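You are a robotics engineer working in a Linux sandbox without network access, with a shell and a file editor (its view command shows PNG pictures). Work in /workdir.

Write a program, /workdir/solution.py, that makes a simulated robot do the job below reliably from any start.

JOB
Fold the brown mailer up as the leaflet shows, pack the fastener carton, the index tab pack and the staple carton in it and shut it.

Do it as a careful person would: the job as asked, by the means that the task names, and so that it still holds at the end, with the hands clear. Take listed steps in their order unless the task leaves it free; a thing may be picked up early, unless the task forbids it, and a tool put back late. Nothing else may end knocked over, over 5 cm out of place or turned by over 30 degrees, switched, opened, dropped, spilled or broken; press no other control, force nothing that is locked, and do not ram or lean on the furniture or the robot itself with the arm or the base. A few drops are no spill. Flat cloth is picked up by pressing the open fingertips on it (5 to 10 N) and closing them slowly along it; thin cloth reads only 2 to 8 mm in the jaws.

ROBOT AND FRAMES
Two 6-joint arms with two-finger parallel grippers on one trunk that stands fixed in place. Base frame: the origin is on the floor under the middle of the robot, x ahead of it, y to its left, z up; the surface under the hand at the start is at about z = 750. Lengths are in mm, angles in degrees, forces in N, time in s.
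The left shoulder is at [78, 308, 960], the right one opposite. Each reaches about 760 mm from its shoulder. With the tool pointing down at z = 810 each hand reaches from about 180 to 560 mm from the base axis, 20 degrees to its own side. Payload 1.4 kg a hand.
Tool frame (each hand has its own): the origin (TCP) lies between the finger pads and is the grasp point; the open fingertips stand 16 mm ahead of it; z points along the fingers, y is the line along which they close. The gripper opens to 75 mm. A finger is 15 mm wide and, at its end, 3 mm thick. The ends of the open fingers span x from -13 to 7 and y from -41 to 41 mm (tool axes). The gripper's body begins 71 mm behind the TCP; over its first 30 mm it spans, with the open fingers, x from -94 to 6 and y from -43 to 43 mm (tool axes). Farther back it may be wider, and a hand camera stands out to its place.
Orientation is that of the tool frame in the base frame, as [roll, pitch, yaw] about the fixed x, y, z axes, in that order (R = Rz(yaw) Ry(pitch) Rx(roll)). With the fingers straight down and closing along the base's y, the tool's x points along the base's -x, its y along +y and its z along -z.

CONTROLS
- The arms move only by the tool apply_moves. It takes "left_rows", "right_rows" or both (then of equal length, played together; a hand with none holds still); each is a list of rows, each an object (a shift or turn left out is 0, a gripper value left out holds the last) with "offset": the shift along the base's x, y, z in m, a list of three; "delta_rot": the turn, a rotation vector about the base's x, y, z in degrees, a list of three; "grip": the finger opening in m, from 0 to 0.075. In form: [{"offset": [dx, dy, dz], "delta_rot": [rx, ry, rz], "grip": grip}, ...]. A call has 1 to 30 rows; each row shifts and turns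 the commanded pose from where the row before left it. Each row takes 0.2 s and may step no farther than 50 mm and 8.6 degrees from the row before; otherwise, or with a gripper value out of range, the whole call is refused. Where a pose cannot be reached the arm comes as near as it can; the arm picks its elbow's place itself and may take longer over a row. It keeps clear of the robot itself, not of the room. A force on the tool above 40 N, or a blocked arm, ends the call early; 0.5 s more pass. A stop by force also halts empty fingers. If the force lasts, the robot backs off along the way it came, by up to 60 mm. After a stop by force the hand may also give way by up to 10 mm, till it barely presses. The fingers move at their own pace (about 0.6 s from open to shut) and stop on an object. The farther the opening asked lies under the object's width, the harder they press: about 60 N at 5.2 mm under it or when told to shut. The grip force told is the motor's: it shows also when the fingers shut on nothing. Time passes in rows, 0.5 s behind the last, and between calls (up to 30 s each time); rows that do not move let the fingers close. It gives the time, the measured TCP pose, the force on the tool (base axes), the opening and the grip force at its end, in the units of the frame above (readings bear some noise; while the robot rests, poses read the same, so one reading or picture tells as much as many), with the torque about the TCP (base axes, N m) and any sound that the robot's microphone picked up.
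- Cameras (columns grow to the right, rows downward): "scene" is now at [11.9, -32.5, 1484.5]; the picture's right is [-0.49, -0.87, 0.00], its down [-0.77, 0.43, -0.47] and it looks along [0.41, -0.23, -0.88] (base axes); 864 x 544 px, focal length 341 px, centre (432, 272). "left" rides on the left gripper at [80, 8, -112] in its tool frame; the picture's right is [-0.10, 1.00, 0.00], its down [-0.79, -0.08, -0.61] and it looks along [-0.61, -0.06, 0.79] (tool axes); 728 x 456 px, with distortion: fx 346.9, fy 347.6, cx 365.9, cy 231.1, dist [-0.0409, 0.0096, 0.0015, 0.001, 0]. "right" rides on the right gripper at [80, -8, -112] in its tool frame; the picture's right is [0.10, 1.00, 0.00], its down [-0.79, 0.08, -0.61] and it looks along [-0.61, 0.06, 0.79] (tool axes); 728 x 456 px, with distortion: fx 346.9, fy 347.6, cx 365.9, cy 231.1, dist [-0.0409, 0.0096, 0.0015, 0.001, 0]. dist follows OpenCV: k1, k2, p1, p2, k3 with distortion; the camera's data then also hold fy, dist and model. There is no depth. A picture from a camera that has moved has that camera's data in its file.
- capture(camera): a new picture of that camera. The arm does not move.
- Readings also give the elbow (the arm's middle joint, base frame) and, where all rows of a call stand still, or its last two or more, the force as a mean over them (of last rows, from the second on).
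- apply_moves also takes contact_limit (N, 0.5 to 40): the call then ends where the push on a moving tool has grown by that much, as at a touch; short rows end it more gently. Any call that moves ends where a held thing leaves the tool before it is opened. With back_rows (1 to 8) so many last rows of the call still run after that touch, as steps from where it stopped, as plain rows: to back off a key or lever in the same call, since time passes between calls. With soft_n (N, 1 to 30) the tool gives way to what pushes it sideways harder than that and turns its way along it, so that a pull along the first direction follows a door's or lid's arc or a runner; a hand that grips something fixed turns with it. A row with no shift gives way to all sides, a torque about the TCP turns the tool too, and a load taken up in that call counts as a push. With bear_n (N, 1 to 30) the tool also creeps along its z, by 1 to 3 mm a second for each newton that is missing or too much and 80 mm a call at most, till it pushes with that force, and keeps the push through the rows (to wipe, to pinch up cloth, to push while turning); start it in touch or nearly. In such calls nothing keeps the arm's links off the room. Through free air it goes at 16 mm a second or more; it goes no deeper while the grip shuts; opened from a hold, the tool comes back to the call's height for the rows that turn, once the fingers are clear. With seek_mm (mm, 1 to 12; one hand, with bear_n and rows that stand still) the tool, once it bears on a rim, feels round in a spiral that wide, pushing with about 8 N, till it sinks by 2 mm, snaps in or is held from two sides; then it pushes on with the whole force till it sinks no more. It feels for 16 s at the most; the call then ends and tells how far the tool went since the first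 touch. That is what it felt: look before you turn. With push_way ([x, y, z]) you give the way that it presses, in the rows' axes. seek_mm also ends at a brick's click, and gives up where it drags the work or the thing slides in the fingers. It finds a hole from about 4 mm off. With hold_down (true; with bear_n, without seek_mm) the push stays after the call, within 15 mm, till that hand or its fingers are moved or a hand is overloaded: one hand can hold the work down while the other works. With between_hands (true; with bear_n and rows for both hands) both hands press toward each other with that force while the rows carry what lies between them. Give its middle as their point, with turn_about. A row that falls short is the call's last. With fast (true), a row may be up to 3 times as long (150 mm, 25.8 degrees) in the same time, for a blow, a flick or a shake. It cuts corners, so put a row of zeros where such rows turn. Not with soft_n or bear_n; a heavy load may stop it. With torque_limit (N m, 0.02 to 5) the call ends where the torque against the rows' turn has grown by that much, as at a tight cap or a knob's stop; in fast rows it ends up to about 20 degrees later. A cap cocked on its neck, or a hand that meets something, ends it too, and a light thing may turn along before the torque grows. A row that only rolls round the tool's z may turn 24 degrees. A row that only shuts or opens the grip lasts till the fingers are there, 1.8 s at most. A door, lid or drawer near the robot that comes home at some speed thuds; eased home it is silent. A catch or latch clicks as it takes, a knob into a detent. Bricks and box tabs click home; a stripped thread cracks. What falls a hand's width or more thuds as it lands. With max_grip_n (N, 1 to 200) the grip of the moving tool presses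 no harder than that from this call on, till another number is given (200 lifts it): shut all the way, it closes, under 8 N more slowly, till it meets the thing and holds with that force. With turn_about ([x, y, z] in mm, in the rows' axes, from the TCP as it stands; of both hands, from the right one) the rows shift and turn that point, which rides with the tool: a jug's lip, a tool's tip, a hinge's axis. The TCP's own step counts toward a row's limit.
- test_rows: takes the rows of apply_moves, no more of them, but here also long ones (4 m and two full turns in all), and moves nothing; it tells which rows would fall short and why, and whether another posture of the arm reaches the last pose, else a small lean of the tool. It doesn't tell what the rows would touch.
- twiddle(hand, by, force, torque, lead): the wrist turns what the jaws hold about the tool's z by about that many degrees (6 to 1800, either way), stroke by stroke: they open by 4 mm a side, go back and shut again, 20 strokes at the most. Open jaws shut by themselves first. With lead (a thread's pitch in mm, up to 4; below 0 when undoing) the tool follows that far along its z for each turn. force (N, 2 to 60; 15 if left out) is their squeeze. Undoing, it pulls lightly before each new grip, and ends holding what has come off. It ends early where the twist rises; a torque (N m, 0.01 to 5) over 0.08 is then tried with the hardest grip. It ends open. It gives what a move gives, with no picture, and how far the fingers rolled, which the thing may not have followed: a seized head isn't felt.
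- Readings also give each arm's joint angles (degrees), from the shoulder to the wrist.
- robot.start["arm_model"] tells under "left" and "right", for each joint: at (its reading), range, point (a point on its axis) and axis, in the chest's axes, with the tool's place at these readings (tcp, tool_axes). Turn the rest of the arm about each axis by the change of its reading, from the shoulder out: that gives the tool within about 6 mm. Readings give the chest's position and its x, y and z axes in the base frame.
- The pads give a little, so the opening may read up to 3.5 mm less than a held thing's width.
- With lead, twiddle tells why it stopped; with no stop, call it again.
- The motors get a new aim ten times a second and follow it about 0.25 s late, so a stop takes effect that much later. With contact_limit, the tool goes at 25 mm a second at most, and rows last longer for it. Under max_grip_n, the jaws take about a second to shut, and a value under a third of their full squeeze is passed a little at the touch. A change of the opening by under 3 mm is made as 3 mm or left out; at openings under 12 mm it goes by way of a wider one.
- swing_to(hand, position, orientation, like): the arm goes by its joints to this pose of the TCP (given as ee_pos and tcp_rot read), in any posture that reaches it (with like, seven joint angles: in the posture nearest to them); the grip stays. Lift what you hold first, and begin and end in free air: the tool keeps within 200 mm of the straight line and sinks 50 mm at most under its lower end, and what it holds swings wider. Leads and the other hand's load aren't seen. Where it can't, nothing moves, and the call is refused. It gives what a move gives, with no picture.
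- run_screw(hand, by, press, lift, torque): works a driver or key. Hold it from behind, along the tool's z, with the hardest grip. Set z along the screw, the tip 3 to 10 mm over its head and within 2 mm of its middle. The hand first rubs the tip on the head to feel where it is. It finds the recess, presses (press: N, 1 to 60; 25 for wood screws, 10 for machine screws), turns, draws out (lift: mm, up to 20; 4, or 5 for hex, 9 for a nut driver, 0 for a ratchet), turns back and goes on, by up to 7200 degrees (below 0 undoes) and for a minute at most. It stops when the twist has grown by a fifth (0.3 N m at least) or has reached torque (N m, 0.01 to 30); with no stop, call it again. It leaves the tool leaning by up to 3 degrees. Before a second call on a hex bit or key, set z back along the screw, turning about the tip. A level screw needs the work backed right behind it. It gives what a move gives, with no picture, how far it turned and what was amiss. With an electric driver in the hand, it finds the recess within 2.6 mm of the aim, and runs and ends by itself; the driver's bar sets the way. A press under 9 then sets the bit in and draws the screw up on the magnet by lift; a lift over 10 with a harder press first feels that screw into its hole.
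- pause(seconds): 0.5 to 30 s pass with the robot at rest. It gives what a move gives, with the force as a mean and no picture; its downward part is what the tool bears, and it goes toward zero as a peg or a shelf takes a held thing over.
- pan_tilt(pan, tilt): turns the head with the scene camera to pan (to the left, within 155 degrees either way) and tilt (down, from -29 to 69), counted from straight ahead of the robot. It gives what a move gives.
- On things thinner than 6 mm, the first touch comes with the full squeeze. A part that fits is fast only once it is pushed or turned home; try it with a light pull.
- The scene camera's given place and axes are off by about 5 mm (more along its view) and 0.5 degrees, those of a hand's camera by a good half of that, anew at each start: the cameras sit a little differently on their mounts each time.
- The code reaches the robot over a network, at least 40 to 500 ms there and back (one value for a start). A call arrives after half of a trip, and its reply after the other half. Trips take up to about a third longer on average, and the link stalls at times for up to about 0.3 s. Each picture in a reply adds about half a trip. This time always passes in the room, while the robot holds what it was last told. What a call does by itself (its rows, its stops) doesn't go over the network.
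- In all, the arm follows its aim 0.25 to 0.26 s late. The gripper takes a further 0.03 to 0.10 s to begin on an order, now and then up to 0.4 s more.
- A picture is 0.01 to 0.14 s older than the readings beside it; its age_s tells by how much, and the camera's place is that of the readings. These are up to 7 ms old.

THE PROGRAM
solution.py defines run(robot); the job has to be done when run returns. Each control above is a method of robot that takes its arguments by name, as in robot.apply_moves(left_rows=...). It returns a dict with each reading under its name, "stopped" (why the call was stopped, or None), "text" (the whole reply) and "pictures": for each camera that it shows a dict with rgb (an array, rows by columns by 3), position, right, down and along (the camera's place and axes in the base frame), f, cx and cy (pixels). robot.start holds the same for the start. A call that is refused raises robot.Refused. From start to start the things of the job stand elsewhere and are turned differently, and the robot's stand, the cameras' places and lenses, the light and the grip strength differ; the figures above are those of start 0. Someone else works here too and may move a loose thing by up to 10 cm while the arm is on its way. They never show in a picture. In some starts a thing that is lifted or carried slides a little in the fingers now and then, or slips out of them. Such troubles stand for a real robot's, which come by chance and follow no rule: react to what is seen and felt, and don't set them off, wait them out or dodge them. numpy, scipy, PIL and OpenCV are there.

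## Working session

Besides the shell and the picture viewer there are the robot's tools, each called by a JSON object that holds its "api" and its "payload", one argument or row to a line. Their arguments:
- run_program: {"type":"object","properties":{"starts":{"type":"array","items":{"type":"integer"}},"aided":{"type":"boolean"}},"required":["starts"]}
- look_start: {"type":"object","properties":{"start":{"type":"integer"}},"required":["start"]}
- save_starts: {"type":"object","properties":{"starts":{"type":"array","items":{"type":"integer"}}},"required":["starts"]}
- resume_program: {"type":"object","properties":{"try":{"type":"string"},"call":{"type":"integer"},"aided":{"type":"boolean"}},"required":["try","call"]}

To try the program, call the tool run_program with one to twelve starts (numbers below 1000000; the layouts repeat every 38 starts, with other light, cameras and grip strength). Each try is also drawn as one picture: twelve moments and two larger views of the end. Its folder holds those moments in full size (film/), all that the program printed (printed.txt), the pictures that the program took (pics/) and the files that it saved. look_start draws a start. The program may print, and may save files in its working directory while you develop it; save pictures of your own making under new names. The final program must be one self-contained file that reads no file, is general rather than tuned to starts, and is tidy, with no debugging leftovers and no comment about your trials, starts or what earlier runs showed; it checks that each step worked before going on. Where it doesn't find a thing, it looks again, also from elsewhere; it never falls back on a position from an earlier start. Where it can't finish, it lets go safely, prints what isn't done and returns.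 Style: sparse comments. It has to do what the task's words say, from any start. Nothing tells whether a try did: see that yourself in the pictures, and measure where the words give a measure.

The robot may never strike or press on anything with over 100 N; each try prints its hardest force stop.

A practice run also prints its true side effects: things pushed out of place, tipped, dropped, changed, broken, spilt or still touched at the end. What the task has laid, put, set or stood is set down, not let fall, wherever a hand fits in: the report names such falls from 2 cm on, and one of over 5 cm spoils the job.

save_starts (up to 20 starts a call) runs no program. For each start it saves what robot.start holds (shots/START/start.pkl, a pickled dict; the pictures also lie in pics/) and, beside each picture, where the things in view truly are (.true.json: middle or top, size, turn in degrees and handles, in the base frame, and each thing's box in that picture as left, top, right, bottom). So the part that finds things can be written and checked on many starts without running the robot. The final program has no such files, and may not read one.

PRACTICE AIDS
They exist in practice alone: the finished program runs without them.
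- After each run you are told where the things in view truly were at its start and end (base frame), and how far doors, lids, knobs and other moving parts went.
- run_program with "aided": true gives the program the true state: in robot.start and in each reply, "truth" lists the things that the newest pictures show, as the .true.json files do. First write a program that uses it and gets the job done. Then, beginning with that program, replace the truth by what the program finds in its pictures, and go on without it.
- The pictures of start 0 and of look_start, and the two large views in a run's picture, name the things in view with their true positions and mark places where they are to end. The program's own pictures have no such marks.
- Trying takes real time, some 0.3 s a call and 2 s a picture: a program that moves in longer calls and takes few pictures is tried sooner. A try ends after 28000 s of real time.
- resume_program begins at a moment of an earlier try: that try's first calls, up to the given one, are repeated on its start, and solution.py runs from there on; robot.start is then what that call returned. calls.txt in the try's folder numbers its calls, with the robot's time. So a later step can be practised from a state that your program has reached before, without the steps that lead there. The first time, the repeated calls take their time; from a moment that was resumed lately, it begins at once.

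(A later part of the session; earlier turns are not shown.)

```bash
cd /workdir; wc -l src/*.py dev/*.py; cat src/a_base.py src/b_box.py
```

```text
   230 src/a_base.py
    75 src/b_box.py
   389 src/c_cam.py
   189 src/d_rig.py
    96 src/dbg.py
   575 src/e_job.py
    69 dev/blank.py
    60 dev/bot.py
    13 dev/c1.py
    17 dev/c2.py
    16 dev/c3.py
    12 dev/c4.py
     9 dev/c5.py
     9 dev/calres.py
     8 dev/f1.py
    18 dev/f2.py
    19 dev/f3.py
    21 dev/f4.py
    20 dev/f5.py
    20 dev/f6.py
    21 dev/f7.py
    12 dev/f8.py
    20 dev/f9.py
     7 dev/f_drag.py
   100 dev/fake.py
    24 dev/geo.py
    19 dev/grip.py
    19 dev/kin.py
    68 dev/lib.py
    29 dev/opt.py
    24 dev/plan1.py
    20 dev/probe1.py
    38 dev/probe3.py
    14 dev/probe4.py
    17 dev/show.py
    22 dev/stiff.py
    33 dev/t1.py
    23 dev/t2.py
    33 dev/t3.py
    12 dev/t4.py
    16 dev/tab.py
    17 dev/tops.py
    15 dev/v1.py
    14 dev/v2.py
    26 dev/vis.py
  2508 total
import re

import numpy as np
import cv2
from scipy.optimize import least_squares
from scipy.spatial.transform import Rotation

HANDS = ('left', 'right')
TABLE = 750.0
CARD = 2.7


class Trouble(Exception):
    """A step did not work."""


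# ---------------------------------------------------------------- geometry

def vec(*a):
    return np.array(a, float)


def unit(v):
    return np.asarray(v, float) / np.linalg.norm(v)


def sind(a):
    return np.sin(np.radians(a))


def cosd(a):
    return np.cos(np.radians(a))


def wrap(a):
    return (a + 180) % 360 - 180


def rx(a):
    c, s = cosd(a), sind(a)
    return np.array([[1, 0, 0], [0, c, -s], [0, s, c]])


def ry(a):
    c, s = cosd(a), sind(a)
    return np.array([[c, 0, s], [0, 1, 0], [-s, 0, c]])


def rz(a):
    c, s = cosd(a), sind(a)
    return np.array([[c, -s, 0], [s, c, 0], [0, 0, 1]])


def to_rotvec(R):
    return Rotation.from_matrix(R).as_rotvec(degrees=True)


def from_rotvec(w):
    return Rotation.from_rotvec(w, degrees=True).as_matrix()


def frame(p=(0, 0, 0), R=np.eye(3)):
    T = np.eye(4)
    T[:3, :3], T[:3, 3] = R, p
    return T


def inv(T):
    return frame(-T[:3, :3].T @ T[:3, 3], T[:3, :3].T)


def apply(T, P):
    return np.asarray(P, float) @ T[:3, :3].T + T[:3, 3]


def flat(x, y, yaw, z=TABLE):
    return frame((x, y, z), rz(yaw))


def yaw_of(T):
    return np.degrees(np.arctan2(T[1, 0], T[0, 0]))


def gap(A, B):
    """Distance (mm) and angle (degrees) between two frames."""
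    c = (np.trace(A[:3, :3].T @ B[:3, :3]) - 1) / 2
    return np.linalg.norm(A[:3, 3] - B[:3, 3]), np.degrees(np.arccos(np.clip(c, -1, 1)))


def blend(A, B, t, about=(0, 0, 0)):
    R = from_rotvec(t * to_rotvec(B[:3, :3] @ A[:3, :3].T)) @ A[:3, :3]
    return frame((1 - t) * apply(A, about) + t * apply(B, about) - R @ vec(*about), R)


def shifted(T, d):
    return frame(T[:3, 3] + d, T[:3, :3])


# ---------------------------------------------------------------- arm and hand

LIMITS = np.array([[-148, 173], [-88, 118], [24, 175], [-88, 88], [2, 178], [-118, 118]], float)
STIFFNESS = vec(80, 80, 80, 10, 10, 10)
MIRROR = np.diag([1., -1, 1, 1])
SHOULDER = vec(60, -300, 960)
FLANGE = np.array([[0, 0, 1.], [0, 1, 0], [-1, 0, 0]])
DOWN = np.diag([-1., 1, -1])
TIP = vec(6, 0, 16)
# Sections of a finger: z, x of its back edge, thickness. Its straight edge lies at x = 6.5.
FIN = [(16, -3, 3), (3, -16, 5), (-13, -32, 7.5), (-26, -45, 13), (-37, -60, 17.5), (-45, -94, 21),
       (-53, -94, 24), (-70, -94, 24)]


def forward(hand, q):
    R = rz(q[0])
    p = SHOULDER + R @ vec(20, 0, 0)
    for turn, link in ((q[1], (0, 0, 264)), (q[2] - 90, (245, 0, 60)), (q[3], (74, 0, 0))):
        R = R @ ry(turn)
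        p = p + R @ vec(*link)
    R = R @ rz(90 - q[4]) @ rx(q[5])
    T = frame(p + R @ vec(166.3, 0, -44), R @ FLANGE)
    return MIRROR @ T @ MIRROR if hand == 'left' else T


def inverse(hand, T):
    """Joint angles for a tool pose; out of reach, the elbow's angle comes out under its limit."""
    if hand == 'left':
        T = MIRROR @ T @ MIRROR
    R = T[:3, :3]
    w = T[:3, 3] - 166.3 * R[:, 2] - 44 * R[:, 0] - SHOULDER
    q1 = np.degrees(np.arctan2(w[1], w[0]))
    M = rz(-q1) @ R @ FLANGE.T
    q5 = np.degrees(np.arccos(np.clip(M[1, 0], -1, 1)))
    pitch = np.degrees(np.arctan2(-M[2, 0], M[0, 0]))
    N = rz(q5 - 90) @ ry(-pitch) @ M
    q6 = np.degrees(np.arctan2(N[2, 1], N[1, 1]))
    x, z = np.hypot(w[0], w[1]) - 20 - 74 * cosd(pitch), w[2] + 74 * sind(pitch)
    fore = np.hypot(245, 60)
    c = (x * x + z * z - 264 ** 2 - fore ** 2) / (2 * 264 * fore)
    bend = np.arccos(np.clip(c, -1, 1))
    q2 = np.degrees(np.arctan2(x, z) - np.arctan2(fore * np.sin(bend), 264 + fore * np.cos(bend)))
    q3 = np.degrees(bend + np.arctan2(60, 245)) - 100 * max(c - 1, 0)
    return vec(q1, q2, q3, wrap(pitch - q2 - q3 + 90), q5, q6)


def give(hand, q, force, point):
    """How far the soft joints' commands must lie off for a point of the tool to push with a force."""
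    if not np.any(force):
        return np.zeros(6)
    p = apply(forward(hand, q), point)
    lever = np.array([apply(forward(hand, q + e), point) - p for e in .01 * np.eye(6)]) / np.radians(.01)
    return np.degrees(lever @ force / 1000 / STIFFNESS)


def slack(q):
    return min((q - LIMITS[:, 0]).min(), (LIMITS[:, 1] - q).min())


def camera_mount(hand):
    s = 1 if hand == 'left' else -1
    along, right = unit((-80, -8 * s, 104)), unit((-8 * s, 80, 0))
    return frame((80, 7.85 * s, -111), np.c_[right, np.cross(along, right), along])


def hand_solids(opening):
    solids = []
    for s in (1, -1):
        rings = [np.array([(x, s * (opening / 2 + y), z) for x in (back, 6.5) for y in (0, thick)])
                 for z, back, thick in FIN]
        solids += [np.vstack(pair) for pair in zip(rings, rings[1:])]
    return solids + [np.array([(x, y, z) for x in (-94, 6) for y in (-43, 43) for z in (-65, -85)], float)]


def heading(hand, p):
    return np.degrees(np.arctan2(p[1] - (300 if hand == 'left' else -300), p[0] - 60))


def leaning(hand, p, lean=0, roll=0, point=(0, 0, 0)):
    """A point of the tool at p, the fingers leant away from the shoulder and rolled about their own axis."""
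    R = rz(heading(hand, p)) @ ry(-lean) @ DOWN @ rz(roll)
    return frame(p - R @ vec(*point), R)


def stance(tu, tv, spin):
    """Fingers down with their sloping backs toward the azimuth spin, then tipped toward (tu, tv), in degrees."""
    return from_rotvec((tv, -tu, 0)) @ rz(spin) @ DOWN


class Arm:
    """What is known of one arm: its joints' offsets, play and friction, and its camera's seat."""
    PLAY = vec(.3, .05, 0, .1, .18, .08)

    def __init__(self, hand, reply):
        self.hand = hand
        self.offset = np.zeros(6)
        self.mount = camera_mount(hand)
        self.lag = {1: vec(.5, .9, 1.1, 1.3, 1., .9), -1: vec(.55, 1.9, 1.2, 1.3, 1.1, 1.)}
        self.way = np.zeros(6)
        self.read(reply)
        self.stay()
        self.grip = self.opening
        self.point = vec(2, 0, 16)

    def stay(self):
        self.command, self.aim, self.push = self.reading, self.q.copy(), np.zeros(3)

    def read(self, reply):
        h = self.hand
        self.reading = frame(reply[h + '_ee_pos'],
                             Rotation.from_euler('xyz', reply[h + '_tcp_rot'], degrees=True).as_matrix())
        self.q = inverse(h, self.reading)
        self.opening = reply[h + '_opening']
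        self.force = vec(*reply[h + '_contact_force'])

    def true_joints(self, q):
        return q + self.offset - self.PLAY * self.way

    @property
    def pose(self):
        return forward(self.hand, self.true_joints(self.q))

    @property
    def goal(self):
        return forward(self.hand, self.aim + self.offset)

    def joints_for(self, T):
        return inverse(self.hand, T) - self.offset

    def lead(self, way):
        """How far each joint's command has to run ahead of it."""
        return way * (np.where(way > 0, self.lag[1], self.lag[-1]) + self.PLAY)
from a_base import *


# ---------------------------------------------------------------- the mailer
# Its frame: u to the right, v to the back, the origin under the middle of its base.
# The base's own fold is how far it is tipped up about its back crease.

def arc(centre, r, a0, a1, n=5):
    return [(centre[0] + r * cosd(a), centre[1] + r * sind(a)) for a in np.linspace(a0, a1, n)]


def mirrored(points):
    return [(-u, v) for u, v in points[::-1]]


SIDE = {1: 'right', -1: 'left'}
EAR = [(89.9, 60.5), (140, 61), (143.3, 64.5), (143.3, 109), (118, 123.7), (89.9, 124.3)]
WING = [(82, 128), (92, 130.5), (105, 136.5), (118, 147), (130, 160), (142, 177), (142, 209), (82, 231)]
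FLAP = [(78, 237.8)] + arc((62, 283.9), 16, 0, 90)


class Panel:
    """A stiff piece of the blank; it folds up about a line that lies `far` along `out`."""

    def __init__(self, parent, out, far, outline):
        self.parent, self.outline = parent, np.array(outline, float)
        self.out = vec(*out, 0)
        self.pivot = self.out * far + vec(0, 0, CARD / 2)

    def fold(self, angle):
        R = rx(angle * self.out[1]) if self.out[1] else ry(-angle * self.out[0])
        return frame(self.pivot - R @ self.pivot, R)

    def sides(self):
        """Both ends and the outward normal of each side."""
        A, B = self.outline, np.roll(self.outline, -1, 0)
        N = (B - A)[:, ::-1] * (1, -1) / np.linalg.norm(B - A, axis=1, keepdims=True)
        return A, B, N


def panels():
    def box(u0, u1, v0, v1):
        return [(u0, v0), (u1, v0), (u1, v1), (u0, v1)]

    found = {'base': Panel(None, (0, -1), -57.5, box(-93.2, 93.2, -57.5, 57.5)),
             'front': Panel('base', (0, -1), 57.5, box(-89.9, 89.9, -126.2, -57.5)),
             'back': Panel('base', (0, 1), 57.5, box(-89.9, 89.9, 57.5, 126.6)),
             'lid': Panel('back', (0, 1), 126.6, box(-82, 82, 126.6, 237.8)),
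             'flap': Panel('lid', (0, 1), 237.8, FLAP + mirrored(FLAP))}
    for s, side in SIDE.items():
        for name, parent, far, outline in (
                ('front ear', 'front', 89.9, [(u, -v) for u, v in EAR[::-1]]),
                ('back ear', 'back', 89.9, EAR),
                ('wing', 'lid', 82, WING),
                ('outer', 'base', 93.2, box(93.2, 162.3, -59, 59)),
                ('top', side + ' outer', 162.3, box(162.3, 169.1, -54.5, 54.5)),
                ('inner', side + ' top', 169.1, [(169.1, -54.5), (234.5, -52.5), (234.5, 52.5), (169.1, 54.5)])):
            found[f'{side} {name}'] = Panel(parent, (s, 0), far, outline if s > 0 else mirrored(outline))
    return found


PANELS = panels()


def placed(folds, name):
    """The frame that takes a panel from its place in the flat blank to where the folds put it."""
    panel = PANELS[name]
    T = panel.fold(folds.get(name, 0))
    return T if panel.parent is None else placed(folds, panel.parent) @ T


def astride(heading, flip=1):
    """Jaws on both faces of a flat panel, the fingers pointing along it."""
    z, y = vec(cosd(heading), sind(heading), 0), vec(0, 0, flip)
    return np.c_[np.cross(y, z), y, z]
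```

```bash
cd /workdir; cat src/d_rig.py
```

```text
from c_cam import *


# ---------------------------------------------------------------- moving the arms

class To:
    """A place on a hand's way: the tool's pose, the opening, the push (N) and the speed (mm a second)."""

    def __init__(self, T, grip=None, push=(0, 0, 0), speed=120):
        self.T, self.grip, self.push, self.speed = T, grip, vec(*push), speed


def route(A, stops, about):
    rows = []
    for B in stops:
        grip = A.grip if B.grip is None else B.grip
        pace = B.speed / 5
        far = np.linalg.norm(apply(B.T, about) - apply(A.T, about))
        n = int(np.ceil(max(1, far / pace, gap(A.T, B.T)[1] / min(7, pace / 1.5), abs(grip - A.grip) / max(pace, 12),
                            np.linalg.norm(B.push - A.push) / max(pace / 2, 2.5))))
        rows += [To(blend(A.T, B.T, t, about), A.grip + (grip - A.grip) * t, A.push + (B.push - A.push) * t)
                 for t in np.arange(1, n + 1) / n]
        A = rows[-1]
    return rows


class Rig:
    def __init__(self, robot):
        self.robot = robot
        self.arms = {h: Arm(h, robot.start) for h in HANDS}
        self.clicks = 0
        self.squeeze = 200
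        self.sightings = []
        self.tips = []
        self.scene_error = np.eye(4)

    def call(self, name, **args):
        return getattr(self.robot, name)(**args)

    def here(self, hand):
        arm = self.arms[hand]
        return To(arm.goal, arm.grip, arm.push)

    def play(self, paths, free=False):
        """Plays rows of (true pose, grip) with each joint led by its friction."""
        n = max(map(len, paths.values()))
        plans = {}
        for h, path in paths.items():
            arm = self.arms[h]
            aim, way, plan = arm.aim, arm.way, []
            for row in path + path[-1:] * (n - len(path)):
                q = arm.joints_for(row.T)
                if slack(q) < -1:
                    raise Trouble(f'the {h} arm cannot reach {row.T[:3, 3].round()} {q.round()}')
                way = np.clip(way + (q - aim) / .12, -1, 1)
                aim = q
                plan.append((aim, way, row.grip, row.push))
            plans[h] = plan
        self.send(plans)
        if free:
            for h in paths:
                arm = self.arms[h]
                for way in (1, -1):
                    short = np.clip((arm.aim + arm.PLAY * way - arm.q) * way, -.6, .6)
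                    arm.lag[way] += .3 * short * (arm.way == way)

    def send(self, plans):
        """Plays steps of (joints, way, grip, push); where a thing merely slips from the jaws, it goes on."""
        rows, steps = {h: [] for h in plans}, []
        for k, step in enumerate(zip(*plans.values())):
            targets = {}
            for h, (aim, way, _, push) in zip(plans, step):
                arm = self.arms[h]
                q = aim + arm.lead(way) + give(h, aim + arm.offset, push, arm.point)
                q = np.clip(q, LIMITS[:, 0] + (1, 1, -4, .5, .5, .5), LIMITS[:, 1] - .5)
                targets[h] = forward(h, q)
            parts = int(max(np.ceil(max(np.divide(gap(self.arms[h].command, T), (49, 8.4)))) for h, T in targets.items()))
            parts = max(parts, 1)
            steps += [k] * parts
            for h, (aim, way, grip, push) in zip(plans, step):
                arm = self.arms[h]
                row = {'offset': ((targets[h][:3, 3] - arm.command[:3, 3]) / parts / 1000).tolist(),
                       'delta_rot': (to_rotvec(targets[h][:3, :3] @ arm.command[:3, :3].T) / parts).tolist(),
                       'grip': float(np.clip(grip, 0, 75)) / 1000}
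                rows[h] += [row] * parts
                arm.command, arm.aim, arm.way, arm.grip, arm.push = targets[h], aim, way, grip, push
        for a in range(0, len(steps), 30):
            reply = self.call('apply_moves', **{h + '_rows': r[a:a + 30] for h, r in rows.items()}, max_grip_n=self.squeeze)
            self.take(reply)
            why = reply['stopped']
            slipped = why and re.search(r'row (\d+).*left the tool', why)
            if slipped:
                k = steps[a + int(slipped[1]) - 1]
                for arm in self.arms.values():
                    arm.command = arm.reading
                still = {h: [(arm.aim, arm.way, arm.grip, arm.push)] * (steps[-1] + 1) for h, arm in self.arms.items()}
                return self.send({h: plan[k:] for h, plan in {**still, **plans}.items()})
            if why:
                for arm in self.arms.values():
                    arm.stay()
            if why or 'out of reach' in reply['text']:
                raise Trouble(f"the arm was stopped ({why or 'out of reach'})")

    def take(self, reply):
        for arm in self.arms.values():
            arm.read(reply)
        self.clicks += sum(line.count('click') for line in reply['text'].split('\n') if line.startswith('heard'))

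    def move(self, hand, *stops, free=False):
        self.play({hand: route(self.here(hand), stops, self.arms[hand].point)}, free)

    def both(self, stops):
        self.play({h: route(self.here(h), s, self.arms[h].point) for h, s in stops.items()})

    def swing(self, goals):
        """Takes hands through free air by their joints; goals holds a (pose, grip) for each."""
        paths = {}
        for h, (T, grip) in goals.items():
            arm = self.arms[h]
            q = arm.joints_for(T)
            n = int(np.ceil(max(np.abs(q - arm.aim).max() / 5, gap(arm.goal, T)[0] / 32, 1))) + 2
            ease = np.linspace(0, 1, n + 1)[1:]
            ease = .5 * ease + .25 * (1 - np.cos(np.pi * ease))
            paths[h] = [To(forward(h, arm.aim + (q - arm.aim) * t + arm.offset), arm.grip if grip is None else grip)
                        for t in ease]
            paths[h].append(paths[h][-1])
        self.play(paths, free=True)

    def settle(self, *hands, within=1.2, tries=3):
        """Nudges joints that have stuck short of their aim or slid past it."""
        for _ in range(tries):
            plans = {}
            for h in hands:
                arm = self.arms[h]
                if gap(arm.pose, arm.goal)[0] < within:
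                    continue
                miss = arm.aim + arm.offset - arm.true_joints(arm.q)
                way = np.where(np.abs(miss) > .12, np.sign(miss), arm.way)
                for s in (1, -1):
                    arm.lag[s] += (arm.way == s) * np.where(way == s, .8, .4) * np.clip(miss * s, -.6, .6)
                plans[h] = [(arm.aim, way, arm.grip, arm.push)] * 2
            if not plans:
                return
            self.send(plans)

    def look(self, name):
        view = View(name, self.call('capture', camera=name)['pictures'][name])
        if name == 'scene':
            view.T = view.told @ self.scene_error
            return view
        arm = self.arms[name]
        view.q = inverse(name, view.told @ inv(camera_mount(name))) - arm.PLAY * arm.way
        view.T = forward(name, view.q + arm.offset) @ arm.mount
        view.hide(hand_solids(arm.opening), 12, arm.mount)
        return view

    def calibrate(self, guesses):
        """Fits the joints' offsets, the cameras' seats and each place of the blank to all sightings."""
        def unpack(x):
            offsets, seats = {}, {}
            for h, k in zip(HANDS, (0, 12)):
                mount = camera_mount(h)
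                offsets[h] = x[k:k + 6]
                seats[h] = frame(mount[:3, 3] + x[k + 6:k + 9], from_rotvec(x[k + 9:k + 12]) @ mount[:3, :3])
            blanks = [flat(M[0, 3] + d[0], M[1, 3] + d[1], yaw_of(M) + d[2])
                      for M, d in zip(guesses, x[24:].reshape(-1, 3))]
            return blanks, offsets, seats

        spread = np.r_[np.tile([1.2, 1, 1, 3, 2.5, 2.5, 3, 3, 3, .4, .4, .4], 2), np.tile([7, 7, .6], len(guesses))]

        def residuals(x):
            blanks, offsets, seats = unpack(x)
            r = [x / spread]
            for h, q, T, k in self.sightings:
                E = inv(forward(h, q + offsets[h])) @ blanks[k] @ T @ inv(seats[h])
                r += [E[:3, 3] / .8, to_rotvec(E[:3, :3]) / .25]
            for view, tip, uv in self.tips:
                r.append((view.project(tip, seats[view.name]) - uv) / .7)
            return np.concatenate(r)

        fit = least_squares(residuals, 0 * spread, loss='soft_l1', max_nfev=25)
        blanks, offsets, seats = unpack(fit.x)
        for h, arm in self.arms.items():
            arm.offset, arm.mount = offsets[h], seats[h]
        self.misfit = np.percentile(np.abs(fit.fun[len(spread):]), 80)
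        return blanks[-1]

    def wait(self, seconds):
        self.take(self.call('pause', seconds=seconds))
```

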